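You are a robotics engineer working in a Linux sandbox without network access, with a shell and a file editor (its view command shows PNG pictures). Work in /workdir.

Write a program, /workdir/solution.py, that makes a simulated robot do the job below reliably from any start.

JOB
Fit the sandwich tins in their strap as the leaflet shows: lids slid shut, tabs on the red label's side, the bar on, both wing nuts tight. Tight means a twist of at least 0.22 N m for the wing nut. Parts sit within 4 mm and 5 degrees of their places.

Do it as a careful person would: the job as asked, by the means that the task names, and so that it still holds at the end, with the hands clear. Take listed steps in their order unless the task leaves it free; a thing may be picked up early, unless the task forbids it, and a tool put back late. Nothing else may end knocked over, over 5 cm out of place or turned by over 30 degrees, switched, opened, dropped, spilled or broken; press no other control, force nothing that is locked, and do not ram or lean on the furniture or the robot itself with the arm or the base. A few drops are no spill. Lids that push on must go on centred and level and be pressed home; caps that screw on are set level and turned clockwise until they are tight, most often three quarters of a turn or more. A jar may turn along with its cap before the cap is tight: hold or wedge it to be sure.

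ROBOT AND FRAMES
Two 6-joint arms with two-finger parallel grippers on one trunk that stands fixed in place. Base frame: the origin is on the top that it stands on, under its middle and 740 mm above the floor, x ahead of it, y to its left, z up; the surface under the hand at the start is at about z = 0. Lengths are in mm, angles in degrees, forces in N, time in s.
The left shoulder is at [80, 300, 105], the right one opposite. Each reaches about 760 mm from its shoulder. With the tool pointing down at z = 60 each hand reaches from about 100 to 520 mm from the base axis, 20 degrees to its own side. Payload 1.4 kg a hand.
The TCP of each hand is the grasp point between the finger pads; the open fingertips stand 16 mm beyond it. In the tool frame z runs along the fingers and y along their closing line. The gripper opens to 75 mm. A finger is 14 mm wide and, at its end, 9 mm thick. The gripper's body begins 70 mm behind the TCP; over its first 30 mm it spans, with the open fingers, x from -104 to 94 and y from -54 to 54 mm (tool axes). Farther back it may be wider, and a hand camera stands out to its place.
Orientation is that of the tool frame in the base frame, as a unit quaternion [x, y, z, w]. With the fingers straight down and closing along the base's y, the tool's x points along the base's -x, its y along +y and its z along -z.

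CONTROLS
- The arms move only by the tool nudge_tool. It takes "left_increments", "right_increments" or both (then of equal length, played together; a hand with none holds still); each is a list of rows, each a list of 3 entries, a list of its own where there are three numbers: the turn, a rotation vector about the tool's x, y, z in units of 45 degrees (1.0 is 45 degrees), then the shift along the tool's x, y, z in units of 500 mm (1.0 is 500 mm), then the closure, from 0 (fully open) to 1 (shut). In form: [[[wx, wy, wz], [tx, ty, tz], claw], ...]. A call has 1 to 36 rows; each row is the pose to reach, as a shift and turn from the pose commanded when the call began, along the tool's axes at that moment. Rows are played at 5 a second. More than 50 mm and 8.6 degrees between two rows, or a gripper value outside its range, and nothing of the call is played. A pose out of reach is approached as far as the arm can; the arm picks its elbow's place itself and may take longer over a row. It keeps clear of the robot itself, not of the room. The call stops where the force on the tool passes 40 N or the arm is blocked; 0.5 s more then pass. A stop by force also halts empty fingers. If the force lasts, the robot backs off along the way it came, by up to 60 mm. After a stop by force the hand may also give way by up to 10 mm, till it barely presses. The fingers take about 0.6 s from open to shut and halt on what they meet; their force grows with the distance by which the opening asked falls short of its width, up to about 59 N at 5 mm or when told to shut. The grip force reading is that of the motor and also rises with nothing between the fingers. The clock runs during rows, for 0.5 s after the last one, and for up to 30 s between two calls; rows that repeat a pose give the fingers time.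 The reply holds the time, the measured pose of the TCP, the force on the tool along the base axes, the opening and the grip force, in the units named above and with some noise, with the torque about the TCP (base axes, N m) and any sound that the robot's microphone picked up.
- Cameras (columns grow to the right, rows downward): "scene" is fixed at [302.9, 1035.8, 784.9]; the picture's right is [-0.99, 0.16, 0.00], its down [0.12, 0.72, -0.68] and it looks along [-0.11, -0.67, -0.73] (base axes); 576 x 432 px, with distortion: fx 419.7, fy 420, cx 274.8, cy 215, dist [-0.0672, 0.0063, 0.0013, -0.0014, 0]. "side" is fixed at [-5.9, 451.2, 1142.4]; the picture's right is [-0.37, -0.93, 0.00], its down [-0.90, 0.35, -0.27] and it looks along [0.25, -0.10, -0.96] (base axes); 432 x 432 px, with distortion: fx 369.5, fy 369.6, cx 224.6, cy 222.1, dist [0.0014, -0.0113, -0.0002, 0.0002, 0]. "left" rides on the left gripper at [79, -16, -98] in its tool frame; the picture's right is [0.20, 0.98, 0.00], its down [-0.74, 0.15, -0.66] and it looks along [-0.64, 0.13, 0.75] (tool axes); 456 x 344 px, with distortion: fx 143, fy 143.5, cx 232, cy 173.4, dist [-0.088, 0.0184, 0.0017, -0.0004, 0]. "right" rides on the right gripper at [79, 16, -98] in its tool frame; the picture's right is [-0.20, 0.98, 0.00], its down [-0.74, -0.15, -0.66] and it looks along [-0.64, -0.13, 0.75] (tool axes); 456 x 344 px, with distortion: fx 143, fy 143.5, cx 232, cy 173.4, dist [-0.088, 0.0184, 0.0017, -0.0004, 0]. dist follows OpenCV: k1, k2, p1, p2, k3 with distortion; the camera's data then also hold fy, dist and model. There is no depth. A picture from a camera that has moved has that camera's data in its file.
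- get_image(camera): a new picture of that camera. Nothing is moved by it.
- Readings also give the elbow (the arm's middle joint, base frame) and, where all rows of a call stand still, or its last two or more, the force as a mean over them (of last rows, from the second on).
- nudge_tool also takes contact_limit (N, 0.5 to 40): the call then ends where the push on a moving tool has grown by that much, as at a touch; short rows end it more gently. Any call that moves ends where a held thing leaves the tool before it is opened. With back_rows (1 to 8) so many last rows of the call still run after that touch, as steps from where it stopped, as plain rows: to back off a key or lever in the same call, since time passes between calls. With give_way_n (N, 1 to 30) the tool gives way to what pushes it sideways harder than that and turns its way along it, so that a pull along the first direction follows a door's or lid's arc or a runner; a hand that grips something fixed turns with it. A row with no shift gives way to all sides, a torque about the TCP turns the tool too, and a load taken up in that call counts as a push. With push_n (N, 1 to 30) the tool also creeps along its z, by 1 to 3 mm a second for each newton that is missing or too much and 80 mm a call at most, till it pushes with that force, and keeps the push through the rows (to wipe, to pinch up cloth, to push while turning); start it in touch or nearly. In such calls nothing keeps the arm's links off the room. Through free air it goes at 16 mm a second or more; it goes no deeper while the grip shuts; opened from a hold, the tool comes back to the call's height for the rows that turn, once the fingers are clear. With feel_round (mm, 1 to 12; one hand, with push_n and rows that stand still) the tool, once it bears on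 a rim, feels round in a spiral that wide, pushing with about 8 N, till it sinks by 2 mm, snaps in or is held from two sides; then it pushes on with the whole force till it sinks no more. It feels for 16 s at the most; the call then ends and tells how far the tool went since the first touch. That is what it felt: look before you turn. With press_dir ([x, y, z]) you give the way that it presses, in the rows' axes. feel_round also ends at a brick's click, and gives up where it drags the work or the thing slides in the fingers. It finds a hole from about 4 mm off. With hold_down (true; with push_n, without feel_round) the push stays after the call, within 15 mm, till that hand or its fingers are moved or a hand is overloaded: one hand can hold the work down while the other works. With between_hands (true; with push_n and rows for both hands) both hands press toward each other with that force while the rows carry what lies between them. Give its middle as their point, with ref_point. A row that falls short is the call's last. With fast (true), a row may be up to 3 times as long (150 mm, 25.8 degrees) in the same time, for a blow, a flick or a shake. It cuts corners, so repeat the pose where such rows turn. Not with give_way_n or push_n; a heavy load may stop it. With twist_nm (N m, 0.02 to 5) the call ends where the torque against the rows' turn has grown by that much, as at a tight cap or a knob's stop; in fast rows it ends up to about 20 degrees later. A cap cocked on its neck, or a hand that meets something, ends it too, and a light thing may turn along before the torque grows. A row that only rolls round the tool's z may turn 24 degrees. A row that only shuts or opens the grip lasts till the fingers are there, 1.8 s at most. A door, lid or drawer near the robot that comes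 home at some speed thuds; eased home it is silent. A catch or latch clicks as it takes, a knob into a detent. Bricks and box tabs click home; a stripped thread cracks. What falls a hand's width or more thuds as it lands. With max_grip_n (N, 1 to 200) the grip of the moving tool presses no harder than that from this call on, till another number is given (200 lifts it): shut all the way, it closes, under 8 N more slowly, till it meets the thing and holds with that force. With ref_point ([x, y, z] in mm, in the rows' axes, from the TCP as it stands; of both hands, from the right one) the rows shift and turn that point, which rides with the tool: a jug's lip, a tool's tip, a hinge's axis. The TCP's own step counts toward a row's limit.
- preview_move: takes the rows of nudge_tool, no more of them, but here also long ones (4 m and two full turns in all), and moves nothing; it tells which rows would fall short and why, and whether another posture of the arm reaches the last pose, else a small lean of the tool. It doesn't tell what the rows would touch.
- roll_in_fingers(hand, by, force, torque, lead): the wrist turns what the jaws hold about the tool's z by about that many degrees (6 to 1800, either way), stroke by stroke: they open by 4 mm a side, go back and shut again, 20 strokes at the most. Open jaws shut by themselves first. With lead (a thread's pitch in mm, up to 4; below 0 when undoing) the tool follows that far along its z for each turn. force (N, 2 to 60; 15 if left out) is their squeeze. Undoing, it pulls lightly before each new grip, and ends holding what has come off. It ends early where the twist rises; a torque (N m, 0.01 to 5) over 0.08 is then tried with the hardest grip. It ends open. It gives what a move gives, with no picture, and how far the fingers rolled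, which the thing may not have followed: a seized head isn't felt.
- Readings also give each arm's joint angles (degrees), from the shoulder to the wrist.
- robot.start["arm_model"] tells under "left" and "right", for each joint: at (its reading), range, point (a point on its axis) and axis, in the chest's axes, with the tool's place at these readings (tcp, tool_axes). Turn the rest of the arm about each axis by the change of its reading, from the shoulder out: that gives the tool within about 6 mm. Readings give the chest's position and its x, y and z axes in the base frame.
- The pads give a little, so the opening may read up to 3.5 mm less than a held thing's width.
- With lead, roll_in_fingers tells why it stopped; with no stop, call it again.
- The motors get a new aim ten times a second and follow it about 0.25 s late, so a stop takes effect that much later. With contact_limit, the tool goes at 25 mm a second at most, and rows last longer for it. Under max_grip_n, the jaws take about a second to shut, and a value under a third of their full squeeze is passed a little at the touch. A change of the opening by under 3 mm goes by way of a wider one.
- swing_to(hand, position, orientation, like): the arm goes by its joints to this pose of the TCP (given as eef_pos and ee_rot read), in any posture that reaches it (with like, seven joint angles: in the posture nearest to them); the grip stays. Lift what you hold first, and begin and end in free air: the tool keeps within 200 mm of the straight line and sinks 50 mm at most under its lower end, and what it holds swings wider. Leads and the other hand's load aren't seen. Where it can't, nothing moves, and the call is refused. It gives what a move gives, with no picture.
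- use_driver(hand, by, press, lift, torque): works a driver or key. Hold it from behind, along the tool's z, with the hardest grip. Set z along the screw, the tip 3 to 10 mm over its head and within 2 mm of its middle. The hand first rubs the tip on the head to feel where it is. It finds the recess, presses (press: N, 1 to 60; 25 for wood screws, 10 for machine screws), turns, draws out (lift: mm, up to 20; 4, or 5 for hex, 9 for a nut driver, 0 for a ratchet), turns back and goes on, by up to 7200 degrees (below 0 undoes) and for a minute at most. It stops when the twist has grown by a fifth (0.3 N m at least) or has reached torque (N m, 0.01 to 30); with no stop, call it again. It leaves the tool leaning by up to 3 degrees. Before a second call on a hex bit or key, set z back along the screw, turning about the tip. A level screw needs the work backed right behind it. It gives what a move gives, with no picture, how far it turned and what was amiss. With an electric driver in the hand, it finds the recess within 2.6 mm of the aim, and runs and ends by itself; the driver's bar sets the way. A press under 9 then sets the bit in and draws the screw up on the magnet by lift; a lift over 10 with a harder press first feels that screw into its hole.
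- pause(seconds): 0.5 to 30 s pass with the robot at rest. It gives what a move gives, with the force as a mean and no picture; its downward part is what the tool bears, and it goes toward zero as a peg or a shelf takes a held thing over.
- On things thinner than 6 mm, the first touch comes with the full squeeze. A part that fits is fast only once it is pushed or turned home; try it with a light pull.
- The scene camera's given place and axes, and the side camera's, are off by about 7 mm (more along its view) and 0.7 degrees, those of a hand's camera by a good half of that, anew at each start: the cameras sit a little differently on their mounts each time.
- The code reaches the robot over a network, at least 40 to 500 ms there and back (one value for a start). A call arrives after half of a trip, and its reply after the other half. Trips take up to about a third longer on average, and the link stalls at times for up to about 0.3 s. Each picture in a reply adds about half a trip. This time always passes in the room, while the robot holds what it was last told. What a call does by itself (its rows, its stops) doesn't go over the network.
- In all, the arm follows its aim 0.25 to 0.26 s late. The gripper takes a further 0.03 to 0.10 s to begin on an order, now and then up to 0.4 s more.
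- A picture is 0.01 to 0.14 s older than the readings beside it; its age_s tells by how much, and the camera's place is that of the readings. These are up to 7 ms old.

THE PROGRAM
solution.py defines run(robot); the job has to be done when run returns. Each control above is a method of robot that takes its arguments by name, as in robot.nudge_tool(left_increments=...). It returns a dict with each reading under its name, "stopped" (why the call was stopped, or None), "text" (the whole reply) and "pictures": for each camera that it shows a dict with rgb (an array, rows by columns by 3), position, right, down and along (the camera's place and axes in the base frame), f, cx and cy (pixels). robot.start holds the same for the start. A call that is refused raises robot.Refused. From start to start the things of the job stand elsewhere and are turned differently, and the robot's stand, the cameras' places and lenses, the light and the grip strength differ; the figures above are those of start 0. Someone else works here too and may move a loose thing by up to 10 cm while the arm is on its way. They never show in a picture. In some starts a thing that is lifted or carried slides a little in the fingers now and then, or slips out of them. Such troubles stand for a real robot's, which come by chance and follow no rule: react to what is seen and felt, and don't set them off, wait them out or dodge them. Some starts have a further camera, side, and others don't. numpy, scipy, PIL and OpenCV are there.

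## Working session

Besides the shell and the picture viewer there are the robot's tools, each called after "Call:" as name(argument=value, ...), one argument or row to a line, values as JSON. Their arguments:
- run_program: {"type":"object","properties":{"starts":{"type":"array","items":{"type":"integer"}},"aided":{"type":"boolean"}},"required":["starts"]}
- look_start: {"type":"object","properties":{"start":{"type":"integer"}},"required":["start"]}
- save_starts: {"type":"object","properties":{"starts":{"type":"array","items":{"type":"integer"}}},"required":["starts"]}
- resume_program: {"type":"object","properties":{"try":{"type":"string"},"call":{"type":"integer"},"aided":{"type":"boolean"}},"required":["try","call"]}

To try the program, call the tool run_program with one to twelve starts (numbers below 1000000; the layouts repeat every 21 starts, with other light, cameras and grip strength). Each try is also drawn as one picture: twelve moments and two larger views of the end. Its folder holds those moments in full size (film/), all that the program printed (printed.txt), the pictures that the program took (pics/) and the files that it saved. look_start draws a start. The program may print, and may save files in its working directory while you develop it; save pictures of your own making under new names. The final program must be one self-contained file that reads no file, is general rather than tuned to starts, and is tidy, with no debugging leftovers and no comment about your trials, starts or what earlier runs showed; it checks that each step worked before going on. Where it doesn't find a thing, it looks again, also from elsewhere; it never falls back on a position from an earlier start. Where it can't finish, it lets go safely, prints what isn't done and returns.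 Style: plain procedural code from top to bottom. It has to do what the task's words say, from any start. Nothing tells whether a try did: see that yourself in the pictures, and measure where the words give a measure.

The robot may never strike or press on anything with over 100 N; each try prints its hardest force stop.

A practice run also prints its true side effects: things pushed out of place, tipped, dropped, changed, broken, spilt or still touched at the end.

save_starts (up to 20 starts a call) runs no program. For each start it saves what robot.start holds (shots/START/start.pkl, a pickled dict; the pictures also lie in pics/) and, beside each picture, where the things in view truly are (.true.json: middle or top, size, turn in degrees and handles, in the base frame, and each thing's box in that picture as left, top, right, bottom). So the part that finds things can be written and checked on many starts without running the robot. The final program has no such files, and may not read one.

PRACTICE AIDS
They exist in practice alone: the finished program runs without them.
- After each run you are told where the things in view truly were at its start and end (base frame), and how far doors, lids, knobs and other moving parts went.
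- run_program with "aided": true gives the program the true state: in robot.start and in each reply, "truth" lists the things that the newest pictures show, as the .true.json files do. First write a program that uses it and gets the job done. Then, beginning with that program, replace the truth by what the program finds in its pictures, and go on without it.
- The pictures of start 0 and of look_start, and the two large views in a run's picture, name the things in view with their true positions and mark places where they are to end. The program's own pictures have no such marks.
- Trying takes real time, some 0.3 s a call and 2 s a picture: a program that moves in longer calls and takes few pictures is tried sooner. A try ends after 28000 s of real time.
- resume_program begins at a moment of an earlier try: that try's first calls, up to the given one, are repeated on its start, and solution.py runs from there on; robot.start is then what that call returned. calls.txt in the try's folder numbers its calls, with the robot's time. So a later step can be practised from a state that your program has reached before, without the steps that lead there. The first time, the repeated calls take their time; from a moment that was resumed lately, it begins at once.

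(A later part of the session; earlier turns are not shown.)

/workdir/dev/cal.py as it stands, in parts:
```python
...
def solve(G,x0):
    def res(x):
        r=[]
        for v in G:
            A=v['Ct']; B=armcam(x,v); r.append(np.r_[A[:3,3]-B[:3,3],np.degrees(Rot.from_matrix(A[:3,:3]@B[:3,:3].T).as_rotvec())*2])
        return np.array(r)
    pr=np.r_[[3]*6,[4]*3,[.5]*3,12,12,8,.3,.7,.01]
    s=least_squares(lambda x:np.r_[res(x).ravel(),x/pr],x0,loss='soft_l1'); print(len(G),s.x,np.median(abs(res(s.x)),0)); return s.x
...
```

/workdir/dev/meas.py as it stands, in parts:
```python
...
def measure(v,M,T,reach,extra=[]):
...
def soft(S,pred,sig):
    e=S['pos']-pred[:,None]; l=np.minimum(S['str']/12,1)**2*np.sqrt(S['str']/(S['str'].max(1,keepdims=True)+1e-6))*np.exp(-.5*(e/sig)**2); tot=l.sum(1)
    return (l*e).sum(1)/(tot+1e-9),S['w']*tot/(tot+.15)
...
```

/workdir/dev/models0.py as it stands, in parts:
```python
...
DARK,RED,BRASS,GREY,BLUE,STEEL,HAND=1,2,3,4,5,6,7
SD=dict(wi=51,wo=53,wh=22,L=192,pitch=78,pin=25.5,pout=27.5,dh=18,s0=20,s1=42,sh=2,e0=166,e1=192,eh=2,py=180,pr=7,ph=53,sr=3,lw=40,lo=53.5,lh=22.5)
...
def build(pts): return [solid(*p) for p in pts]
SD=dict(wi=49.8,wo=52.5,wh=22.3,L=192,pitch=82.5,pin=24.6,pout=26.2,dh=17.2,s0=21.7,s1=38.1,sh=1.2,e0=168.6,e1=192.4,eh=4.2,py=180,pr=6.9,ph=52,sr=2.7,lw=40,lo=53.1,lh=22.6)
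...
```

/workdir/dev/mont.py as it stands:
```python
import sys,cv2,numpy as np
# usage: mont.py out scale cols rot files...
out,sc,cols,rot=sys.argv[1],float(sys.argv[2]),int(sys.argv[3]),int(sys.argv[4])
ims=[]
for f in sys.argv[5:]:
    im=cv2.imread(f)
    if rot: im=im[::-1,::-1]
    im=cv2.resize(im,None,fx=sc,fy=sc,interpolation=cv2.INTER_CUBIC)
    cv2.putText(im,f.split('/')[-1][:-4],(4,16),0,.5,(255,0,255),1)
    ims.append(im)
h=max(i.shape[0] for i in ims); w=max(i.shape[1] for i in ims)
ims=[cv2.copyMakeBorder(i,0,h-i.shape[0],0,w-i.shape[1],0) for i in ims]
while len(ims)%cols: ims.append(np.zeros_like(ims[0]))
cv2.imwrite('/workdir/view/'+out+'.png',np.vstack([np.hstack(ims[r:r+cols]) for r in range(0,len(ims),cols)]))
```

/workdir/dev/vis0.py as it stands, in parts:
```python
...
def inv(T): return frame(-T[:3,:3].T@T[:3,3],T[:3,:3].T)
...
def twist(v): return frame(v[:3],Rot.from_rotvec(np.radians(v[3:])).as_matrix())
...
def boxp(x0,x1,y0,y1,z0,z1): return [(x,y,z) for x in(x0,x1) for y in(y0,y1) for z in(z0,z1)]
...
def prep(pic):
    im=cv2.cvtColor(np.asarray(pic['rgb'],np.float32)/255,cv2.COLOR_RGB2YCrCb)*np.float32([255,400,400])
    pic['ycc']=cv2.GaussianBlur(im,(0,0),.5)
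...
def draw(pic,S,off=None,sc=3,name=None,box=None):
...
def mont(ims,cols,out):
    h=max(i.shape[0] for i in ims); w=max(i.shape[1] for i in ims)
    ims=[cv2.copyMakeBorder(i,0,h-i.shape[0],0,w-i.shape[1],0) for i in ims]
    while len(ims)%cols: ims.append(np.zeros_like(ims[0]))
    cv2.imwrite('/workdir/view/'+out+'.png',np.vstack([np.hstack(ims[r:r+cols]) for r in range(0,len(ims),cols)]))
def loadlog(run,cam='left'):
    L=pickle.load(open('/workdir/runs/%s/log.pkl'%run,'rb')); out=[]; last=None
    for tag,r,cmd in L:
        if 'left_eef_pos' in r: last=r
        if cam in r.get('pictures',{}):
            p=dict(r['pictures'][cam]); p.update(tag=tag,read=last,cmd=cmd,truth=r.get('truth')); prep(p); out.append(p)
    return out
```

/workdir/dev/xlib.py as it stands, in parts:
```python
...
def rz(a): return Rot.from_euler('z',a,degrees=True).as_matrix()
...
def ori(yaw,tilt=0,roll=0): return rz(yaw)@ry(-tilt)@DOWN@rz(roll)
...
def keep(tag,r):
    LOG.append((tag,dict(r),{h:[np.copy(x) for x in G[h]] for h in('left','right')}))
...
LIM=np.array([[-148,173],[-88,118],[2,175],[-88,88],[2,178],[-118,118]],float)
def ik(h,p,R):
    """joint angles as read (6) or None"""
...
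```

View /workdir/view/a.png

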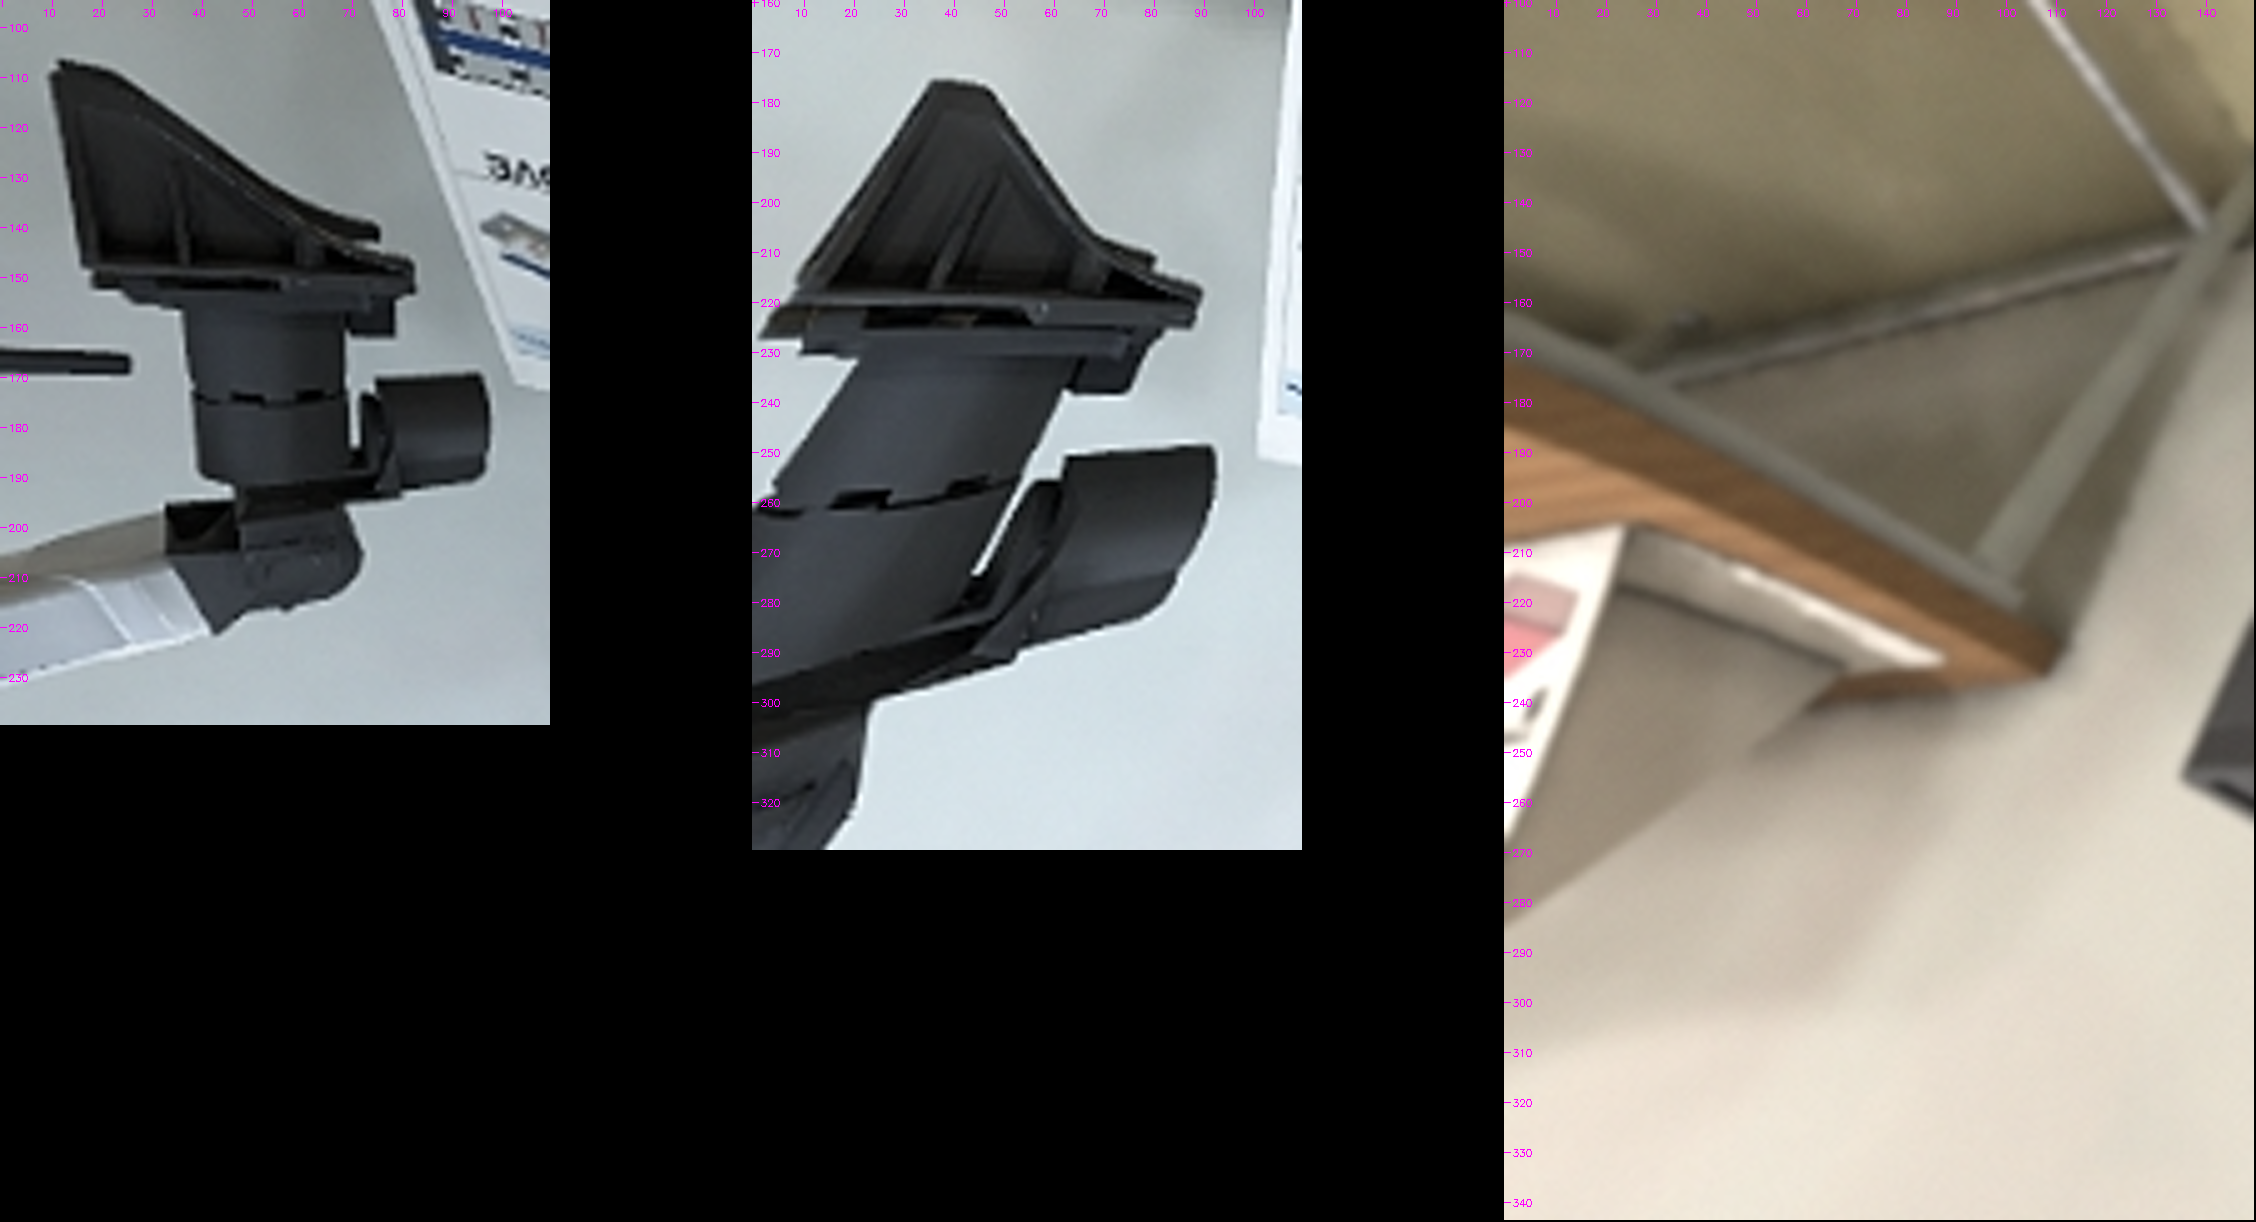

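```bash
cd /workdir/dev; cat >> models0.py <<'EOF'
SD.update(wi=49.9,wo=52.7,wh=22.7,L=192,pitch=82,pin=24,pout=26.6,dh=19.9,s0=21.7,s1=38.3,sh=2,e0=168.1,e1=192,eh=6,pr=6.9,ph=52.4,sr=2.6,lw=45,lo=53.8,lh=23.4,wz=0,ez=2,dz=2,sl=192,li=49.6,lz=2.5)
GD=dict(xa=6.5,xb=-6.5,t0=1.5,zk=-11,t1=6,xk=-26,zk2=-52,t2=23.5,i2=3,xk2=-58,zk3=-61,t3=23.5,i3=3.5,xa3=6.5,zp=-67,i1=0.,t4=24)
def hand_pts(d,width):
    o=[]
    for s in(-1,1):
        def ringf(x0,x1,y0,y1,z): return [(x,s*(width/2+y),z) for x in(x0,x1) for y in(y0,y1)]
        knee=ringf(d['xa'],d['xk'],d['i1'],d['t1'],d['zk'])
        o+=[(ringf(d['xa'],d['xb'],0,d['t0'],16)+knee,HAND),(knee+ringf(d['xa3'],d['xk2'],d['i2'],d['t2'],d['zk2'])+ringf(d['xa3'],d['xk2'],d['i3'],d['t3'],d['zk3']),HAND)]
    o+=[(boxp(-45,d['xa3'],width/2-34,width/2+d['t4'],d['zp'],d['zk3']),HAND),(boxp(-100,-50,-width/2-26,-width/2+34,-67,-60),HAND,False),(boxp(-100,6,-46,46,-160,-67),HAND,False)]
    return o
EOF
cat > m9.py <<'EOF'
from cal import *
m0=twist(np.array([78.55,-16.15,-97.4,-34.36,-27.87,74.7]))
groups=[]
for run in('009_start0','009_start4'): groups.append([v for v in loadlog(run) if v['tag']=='finger'][:5])
groups.append([loadlog('008_start15')[i] for i in(3,4,6,7)])
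for s in range(21):
    r=pickle.load(open('/workdir/shots/%d/start.pkl'%s,'rb')); v=dict(r['pictures']['left'],read=r); prep(v); groups.append([v])
d=dict(GD); free=[k for k in d if k not in('xa',)]; X=[np.zeros(6) for g in groups]; pr=np.array([2.5,2.5,2.5,.3,.3,.3])
for rnd,(reach,sig) in enumerate([(12,6),(12,4),(8,2.5),(5,1.5),(4,1),(4,1),(3,.7),(3,.7),(3,.5)]):
    SS=[]
    for g,x in zip(groups,X):
        L=[]
        for v in g:
            w=v['read']['left_grip_width']; v['mask']=np.zeros((344,456),bool); P0=hand_pts(d,w); S=measure(v,build(P0),inv(m0)@twist(x),reach)
            dP=[[(np.array(b[0],float)-np.array(a[0],float))/.01 for a,b in zip(P0,hand_pts({**d,k:d[k]+.01},w))] for k in free]
            Jd=np.zeros((len(S['t']),len(free)))
            for si in np.unique(S['sid']):
                i=S['sid']==si; t=S['t'][i,None]
                for k in range(len(free)): Jd[i,k]=((dP[k][si][S['ends'][i,0]]*(1-t)+dP[k][si][S['ends'][i,1]]*t)*S['J'][i,:3]).sum(1)
            S['Jd']=Jd*(rnd>2); L.append(S); v['S']=S
        S={k:np.concatenate([s[k] for s in L]) for k in L[0]}; S['x']=np.zeros(6); SS.append(S)
    y=np.zeros(len(free))
    for it in range(6):
        H=np.eye(len(free))/9; b=-(y+[d[k]-GD[k] for k in free])/9; keep=[]
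        for x,S in zip(X,SS):
            e,w=soft(S,S['J']@S['x']+S['Jd']@y,sig); S['fit']=w.sum()/S['w'].sum(); w=w/sig**2/4
            A=np.linalg.inv((S['J'].T*w)@S['J']+np.diag(1/pr**2)); B=(S['J'].T*w)@S['Jd']; a=S['J'].T@(w*e)-(x+S['x'])/pr**2
            H=H+(S['Jd'].T*w)@S['Jd']-B.T@A@B; b=b+S['Jd'].T@(w*e)-B.T@A@a; keep.append((A,B,a))
        dy=np.linalg.solve(H,b); y+=dy
        for S,(A,B,a) in zip(SS,keep): S['x']+=A@(a-B@dy)
    for x,S in zip(X,SS): x+=S['x']
    for k,x in zip(free,y): d[k]+=x
print({k:round(float(v),1) for k,v in d.items()})
for x,S in zip(X,SS): print(x,round(S['fit'],2))
print(np.mean(X[3:],0),np.std(X[3:],0))
ims=[]
for g,x in list(zip(groups,X))[:6]:
    v=g[len(g)//2]; S=measure(v,build(hand_pts(d,v['read']['left_grip_width'])),inv(m0)@twist(x),3); e,w=soft(S,np.zeros(len(S['w'])),.7); e[w<.3*S['w']]=9
    ims.append(draw(v,S,e,sc=3,box=[105,135,345,300]))
mont(ims,2,'a')
EOF
export OMP_NUM_THREADS=1; time python m9.py
```

```text
{'xa': 6.5, 'xb': -6.7, 't0': 2.3, 'zk': -10.3, 't1': 7.0, 'xk': -28.9, 'zk2': -52.7, 't2': 25.3, 'i2': 3.4, 'xk2': -66.6, 'zk3': -61.8, 't3': 22.8, 'i3': 4.0, 'xa3': 5.6, 'zp': -68.0, 'i1': 0.6, 't4': 23.5}
[-1.51  1.77  0.23 -0.15 -0.25 -0.07] 0.7
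[-4.85 -0.25  2.47 -0.34 -0.16 -0.28] 0.72
[ 3.18  0.57 -2.72  0.1   0.18  0.03] 0.75
[-1.36  1.76  0.26 -0.09 -0.08  0.03] 0.71
[-6.88  0.12  5.65 -0.09  0.18  0.  ] 0.69
[ 4.52 -5.63  0.68  0.07  0.08  0.08] 0.71
[-0.03 -1.95 -1.17 -0.49 -0.02  0.27] 0.69
[-4.57 -0.12  2.47 -0.21 -0.01 -0.02] 0.74
[-1.61  0.46  6.71 -0.23 -0.04  0.06] 0.71
[-0.26 -3.23 -1.76  0.17  0.22 -0.07] 0.71
[ 0.27 -2.56 -2.56 -0.04  0.14  0.01] 0.7
[ 2.68 -3.54 -1.95 -0.03  0.14  0.04] 0.69
[-1.26  1.45 -0.03 -0.07 -0.08  0.02] 0.64
[ 1.62 -4.14 -1.24  0.11  0.2  -0.02] 0.68
[-1.99  0.28  3.16 -0.18  0.04  0.04] 0.67
[-0.32 -0.22  0.67 -0.15  0.03  0.07] 0.72
[-2.96  1.7  -3.2   0.19 -0.04 -0.11] 0.72
[-7.21  0.08  4.99  0.12  0.14 -0.  ] 0.7
[ 3.16  0.56 -2.7   0.09  0.13  0.02] 0.69
[ 2.24 -0.72 -3.3  -0.3   0.24  0.05] 0.69
[-3.33  0.84 -2.68  0.2  -0.08 -0.14] 0.73
[ 0.29  2.89 -3.44  0.16 -0.06 -0.2 ] 0.69
[ 2.   -1.43  2.08  0.27 -0.07 -0.14] 0.66
[ 2.7  -0.54 -7.1   0.04 -0.04 -0.01] 0.72
[-0.59 -0.66 -0.21 -0.02  0.05 -0.  ] [3.08 2.11 3.36 0.19 0.11 0.1 ]
real	0m19.354s
user	0m18.681s
sys	0m0.486s
```

View /workdir/view/a.png

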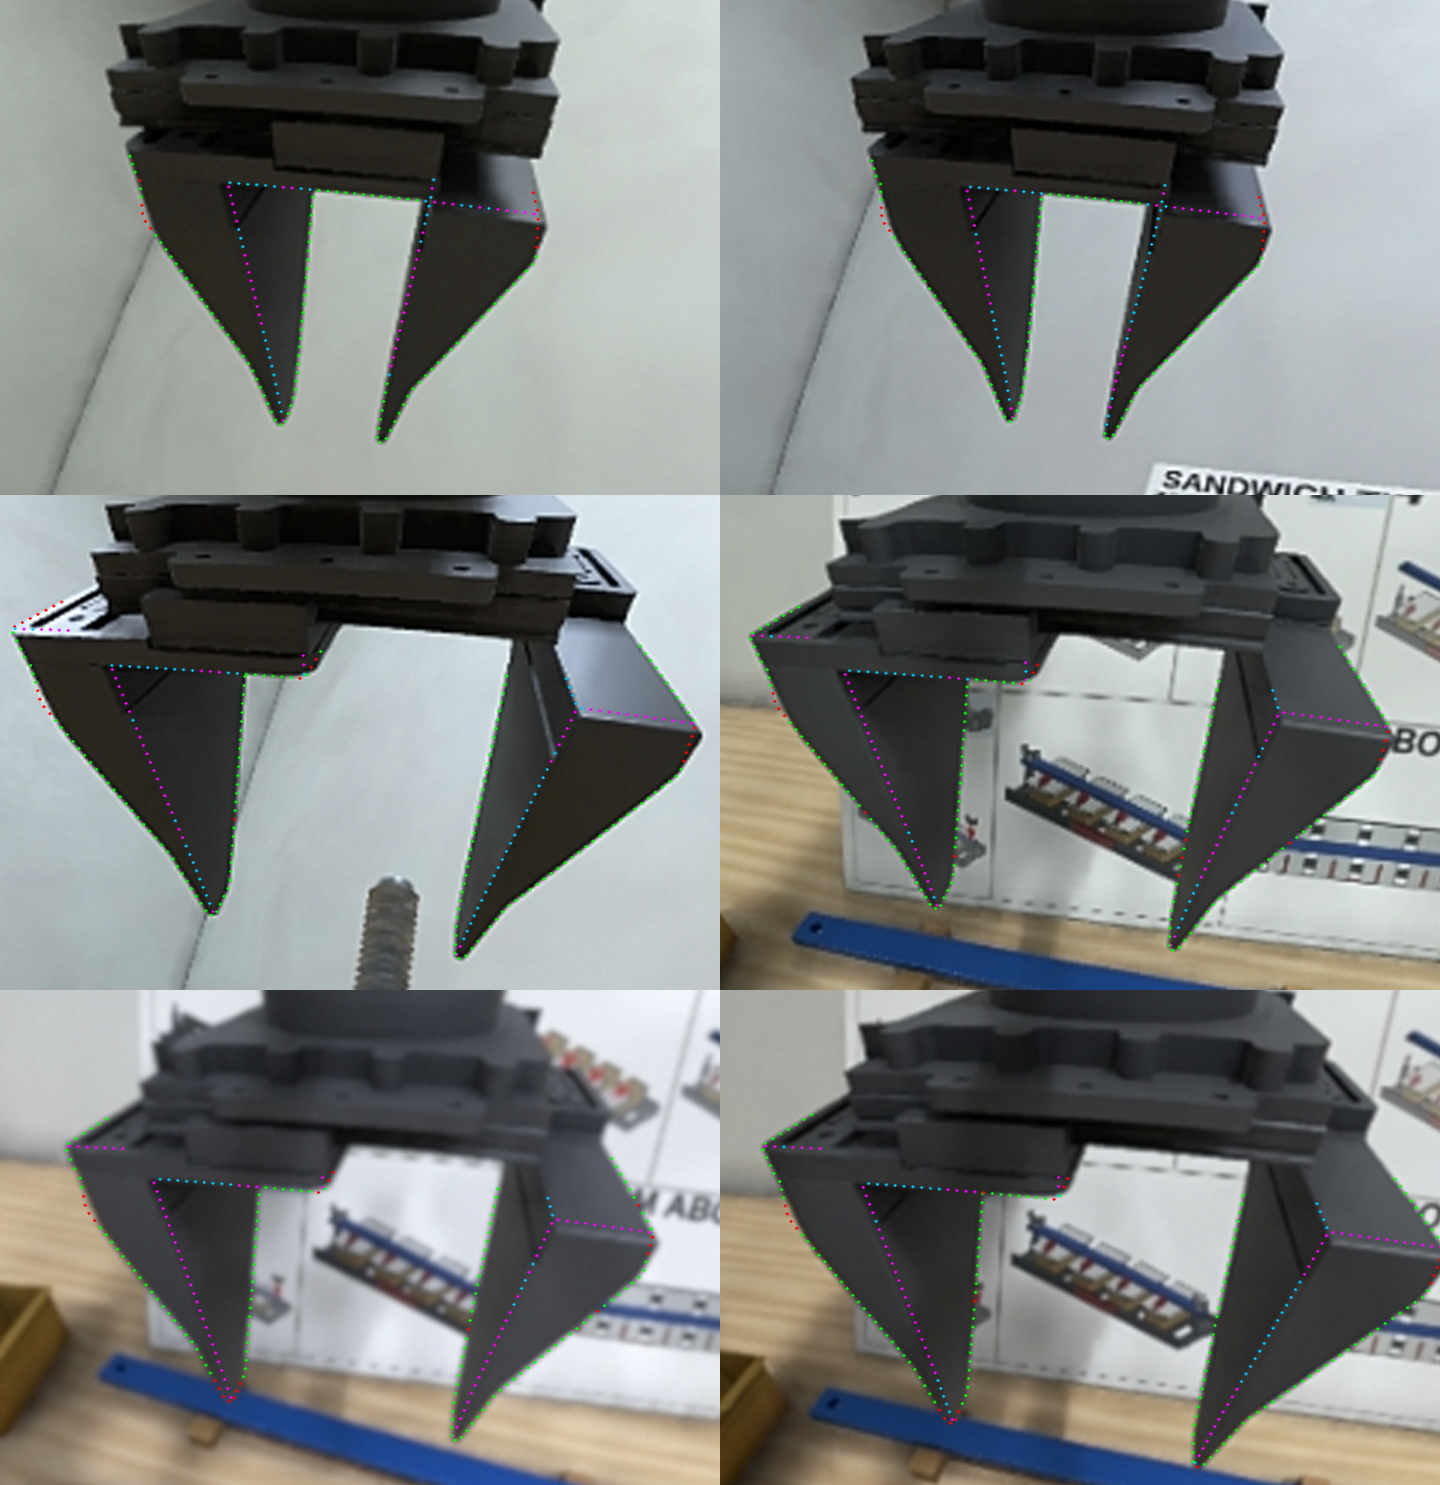

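```bash
cd /workdir/dev; cat > lay.py <<'EOF'
import json,glob,numpy as np
def layout(s):
    out=[]
    for f in glob.glob('/workdir/shots/%d/pics/*.true.json'%s):
        for t in json.load(open(f))['things']:
            if not any(t['name']==u['name'] and t['centre']==u['centre'] for u in out): out.append(t)
    return out
EOF
cat > m10.py <<'EOF'
from xlib import *
from lay import layout
def mg(p,R):
    q=ik('left',p,R)
    if q is None: return -99
    return min(np.min(np.minimum(q-LIM[:,0],LIM[:,1]-q)),q[2]-25)
for s in range(21):
    L=layout(s); line='%2d'%s
    for name in('sandwich tin','sliding lid','wing nut','locking bar','tin strap'):
        line+=' |'+name.split()[-1]
        for t in sorted([t for t in L if t['name']==name],key=lambda t:np.hypot(t['centre'][0]-60,t['centre'][1]-300)):
            c=np.array(t['centre'][:2]+[0.]); yaw=t['yaw']+90; r=np.hypot(c[0]-60,c[1]-300); az=np.degrees(np.arctan2(c[1]-300,c[0]-60)); best=None
            if name=='sandwich tin': opts=[(tl,c+rz(yaw+f)@[x,0,44],ori(yaw+f,tl),x) for tl in range(0,80,5) for x in(0,-20,-35) for f in(0,180)]
            elif name=='sliding lid': opts=[(tl,c+rz(yaw)@[-33,0,23],ori(yaw+f,tl),0) for tl in range(0,80,5) for f in(0,180)]
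            elif name=='locking bar': opts=[(tl,c+[0,0,24],ori(yaw+f,tl),f) for tl in (0,5,-5,10,-10,20,-20) for f in(90,-90)]
            else: opts=[]
            for tl,p,R,x in opts:
                if mg(p,R)>3: best=(tl,x); break
            line+=' %d/%d'%(r,(yaw-az+90)%180-90)+('' if not opts else ':X' if best is None else ':%d'%best[0]+('' if not best[1] else '(%d)'%best[1]))
    print(line)
EOF
python m10.py
```

```text
 0 |tin 295/-58:0 392/-25:0 414/-59:0 527/-27:10(-35) |lid 357/50:0 460/42:0 481/55:0 574/53:35 |nut 153/-32 168/40 |bar 373/3:0(90) |strap 258/15
 1 |tin 322/-49:0 383/-86:0 451/-23:0 468/-58:0(-20) |lid 333/60:0 436/51:0 472/-79:0 542/60:25 |nut 121/-54 143/-78 |bar 380/-1:0(90) |strap 254/7
 2 |tin 311/-32:0 365/-83:0 419/-33:0 530/-29:15(-20) |lid 346/58:0 423/67:0 436/37:0 574/14:20 |nut 222/-74 |bar 381/-1:0(90) |strap 254/6
 3 |tin 326/-50:0 382/-78:0 475/-55:0(-20) 516/-64:15(-35) |lid 346/56:0 439/39:0 449/-84:0 533/63:0 |nut 174/-70 183/-43 |bar 372/9:0(90) |strap 260/4
 4 |tin 320/-28:0 398/-85:0 418/-33:0 457/-64:0 |lid 349/60:0 444/53:0 451/47:0 530/48:15 |nut 151/-36 186/-73 |bar 374/4:0(90) |strap 262/4
 5 |tin 293/-58:0 360/-64:0 397/-37:0 540/-37:15(-35) |lid 362/43:0 456/38:0 492/-84:0 582/37:30 |nut 113/-51 195/-81 |bar 372/4:0(90) |strap 247/9
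 6 |tin 332/-49:0 403/-42:0 439/-34:0 497/-56:5(-35) |lid 327/56:0 436/41:0 449/78:0 553/70:50 |nut 153/-71 165/71 |bar 381/5:0(90) |strap 255/8
 7 |tin 324/-57:0 369/-83:0 454/-30:0(-20) 525/-53:15(-35) |lid 337/72:0 412/50:0 433/-72:0 488/57:0 |nut 166/-36 206/-82 |bar 368/4:0(90) |strap 249/6
 8 |tin 306/-49:0 407/-40:0 412/-32:0 539/-21:15(-35) |lid 343/69:0 468/-87:0 525/28:10 545/66:30 |nut 157/-82 261/-81 |bar 390/0:0(90) |strap 275/4
 9 |tin 304/-57:0 411/-21:0 433/-56:0 527/-36:15(-20) |lid 314/64:0 383/46:0 447/69:0 536/61:0 |nut 146/-13 238/67 |bar 385/4:0(90) |strap 272/0
10 |tin 290/-57:0 364/-41:0 410/-70:0 531/-40:15(-35) |lid 324/68:0 439/80:0 461/46:0 544/58:25 |nut 130/-68 160/56 |bar 362/9:0(90) |strap 239/3
11 |tin 463/-70:0 574/-60:45(-20) 605/-54:50(-35) 721/-27:65(-35) |lid 256/29:0 362/33:0 393/7:0 543/33:15 |nut 147/-22 359/-59 |bar 476/-12:0(90) |strap 366/-29
12 |tin 285/-65:0 370/-60:0 415/-40:0 542/-43:20(-35) |lid 339/58:0 433/78:0 435/48:0 598/44:35 |nut 130/-69 216/55 |bar 366/7:0(90) |strap 270/9
13 |tin 525/-83:X 529/-65:25(-20) 667/-43:60(-20) 668/-78:X |lid 280/19:0 352/52:0 442/15:0 515/18:5 |nut 187/26 443/66 |bar 456/-20:0(90) |strap 354/-28
14 |tin 265/-56:0 388/-37:0 391/85:0 523/-16:10(-35) |lid 336/52:0 429/47:0 487/60:0 582/73:X |nut 120/-81 148/-31 |bar 368/5:0(90) |strap 254/5
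15 |tin 509/-44:10(-20) 618/-70:X 631/-43:50(-20) 728/-36:75(-35) |lid 302/10:0 347/29:0 464/7:0 494/36:0 |nut 205/21 279/-84 |bar 482/-25:0(90) |strap 390/-29
16 |tin 271/-66:0 379/82:0 421/-25:0 563/4:20(-35) |lid 341/73:0 419/60:0 435/57:0 530/33:10 |nut 182/-45 212/-59 |bar 380/-5:0(90) |strap 257/12
17 |tin 307/-61:0 384/-36:0 412/-75:0 575/-57:40(-35) |lid 333/51:0 464/78:0 502/43:5 585/41:30 |nut 165/-67 216/-76 |bar 365/8:0(90) |strap 248/2
18 |tin 277/-46:0 406/-68:0 412/-49:0 539/7:15(-35) |lid 353/49:0 451/-69:0 513/41:5 565/57:35 |nut 126/60 162/-48 |bar 381/6:0(90) |strap 268/0
19 |tin 285/-55:0 367/-18:0 406/86:0 476/-16:0(-35) |lid 345/47:0 460/72:0 507/33:5 593/40:30 |nut 125/71 190/-83 |bar 345/1:0(90) |strap 235/8
20 |tin 310/-35:0 401/-61:0 438/-33:0 488/-17:5(-20) |lid 332/62:0 432/21:0 452/38:0 550/61:30 |nut 133/-66 209/-84 |bar 343/-2:0(90) |strap 231/4
```

```bash
cd /workdir/dev; cat > m11.py <<'EOF'
from vis0 import *
from lay import layout
ims=[]
for s in range(21):
    r=pickle.load(open('/workdir/shots/%d/start.pkl'%s,'rb'))
    if s in(0,11,13,15) or abs(r['left_eef_pos'][0]-397)>4 or abs(r['right_eef_pos'][0]-397)>4: print(s,r['left_eef_pos'],r['left_ee_rot'],r['right_eef_pos'],r['right_ee_rot'])
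    if s not in(1,11,13,15,14,19): continue
    im=np.full((520,620,3),255,np.uint8); f=lambda P:np.c_[(800-P[:,1])/2,(900-P[:,0])/2].astype(np.int32)
    for t in layout(s):
        a,b=t['size'][:2]; P=np.array([[a,b,0],[a,-b,0],[-a,-b,0],[-a,b,0]])/2@rz(t['yaw']).T+t['centre']
        cv2.polylines(im,[f(P)],True,{'sandwich tin':(0,150,200),'sliding lid':(0,0,255),'locking bar':(255,0,0),'wing nut':(0,160,0)}.get(t['name'],(0,0,0)),1)
    for p,rad in(([60,300],22),([60,-300],22),([0,0],15),(r['left_eef_pos'],5),(r['right_eef_pos'],5),([60,300],230)): cv2.circle(im,tuple(map(int,f(np.array([p]))[0])),rad,(150,150,150),1)
    cv2.putText(im,str(s),(5,20),0,.7,(0,0,0)); ims.append(im)
mont(ims,3,'a')
EOF
python m11.py; cd ..; python dev/mont.py b 1 3 0 shots/{11,13,15,3,8,19}/pics/000_scene.png
```

```text
0 [396.9, 297.5, 134.9] [-0.002, 1.0, -0.003, -0.001] [397.1, -297.7, 132.0] [0.003, 1.0, 0.002, -0.001]
5 [396.5, 297.6, 118.6] [-0.002, 1.0, -0.003, -0.003] [404.2, -297.6, 130.3] [0.002, 1.0, 0.002, 0.013]
11 [399.0, 297.0, 130.4] [-0.002, 1.0, -0.002, 0.003] [387.3, -219.9, 130.1] [-0.004, 1.0, 0.001, -0.004]
13 [171.4, 534.5, 131.2] [-0.003, 1.0, 0.004, -0.003] [307.9, -297.7, 130.6] [0.003, 1.0, 0.002, 0.001]
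15 [398.6, 297.2, 131.7] [-0.002, 1.0, -0.002, 0.001] [307.2, -297.1, 130.5] [0.003, 1.0, 0.003, 0.0]
```

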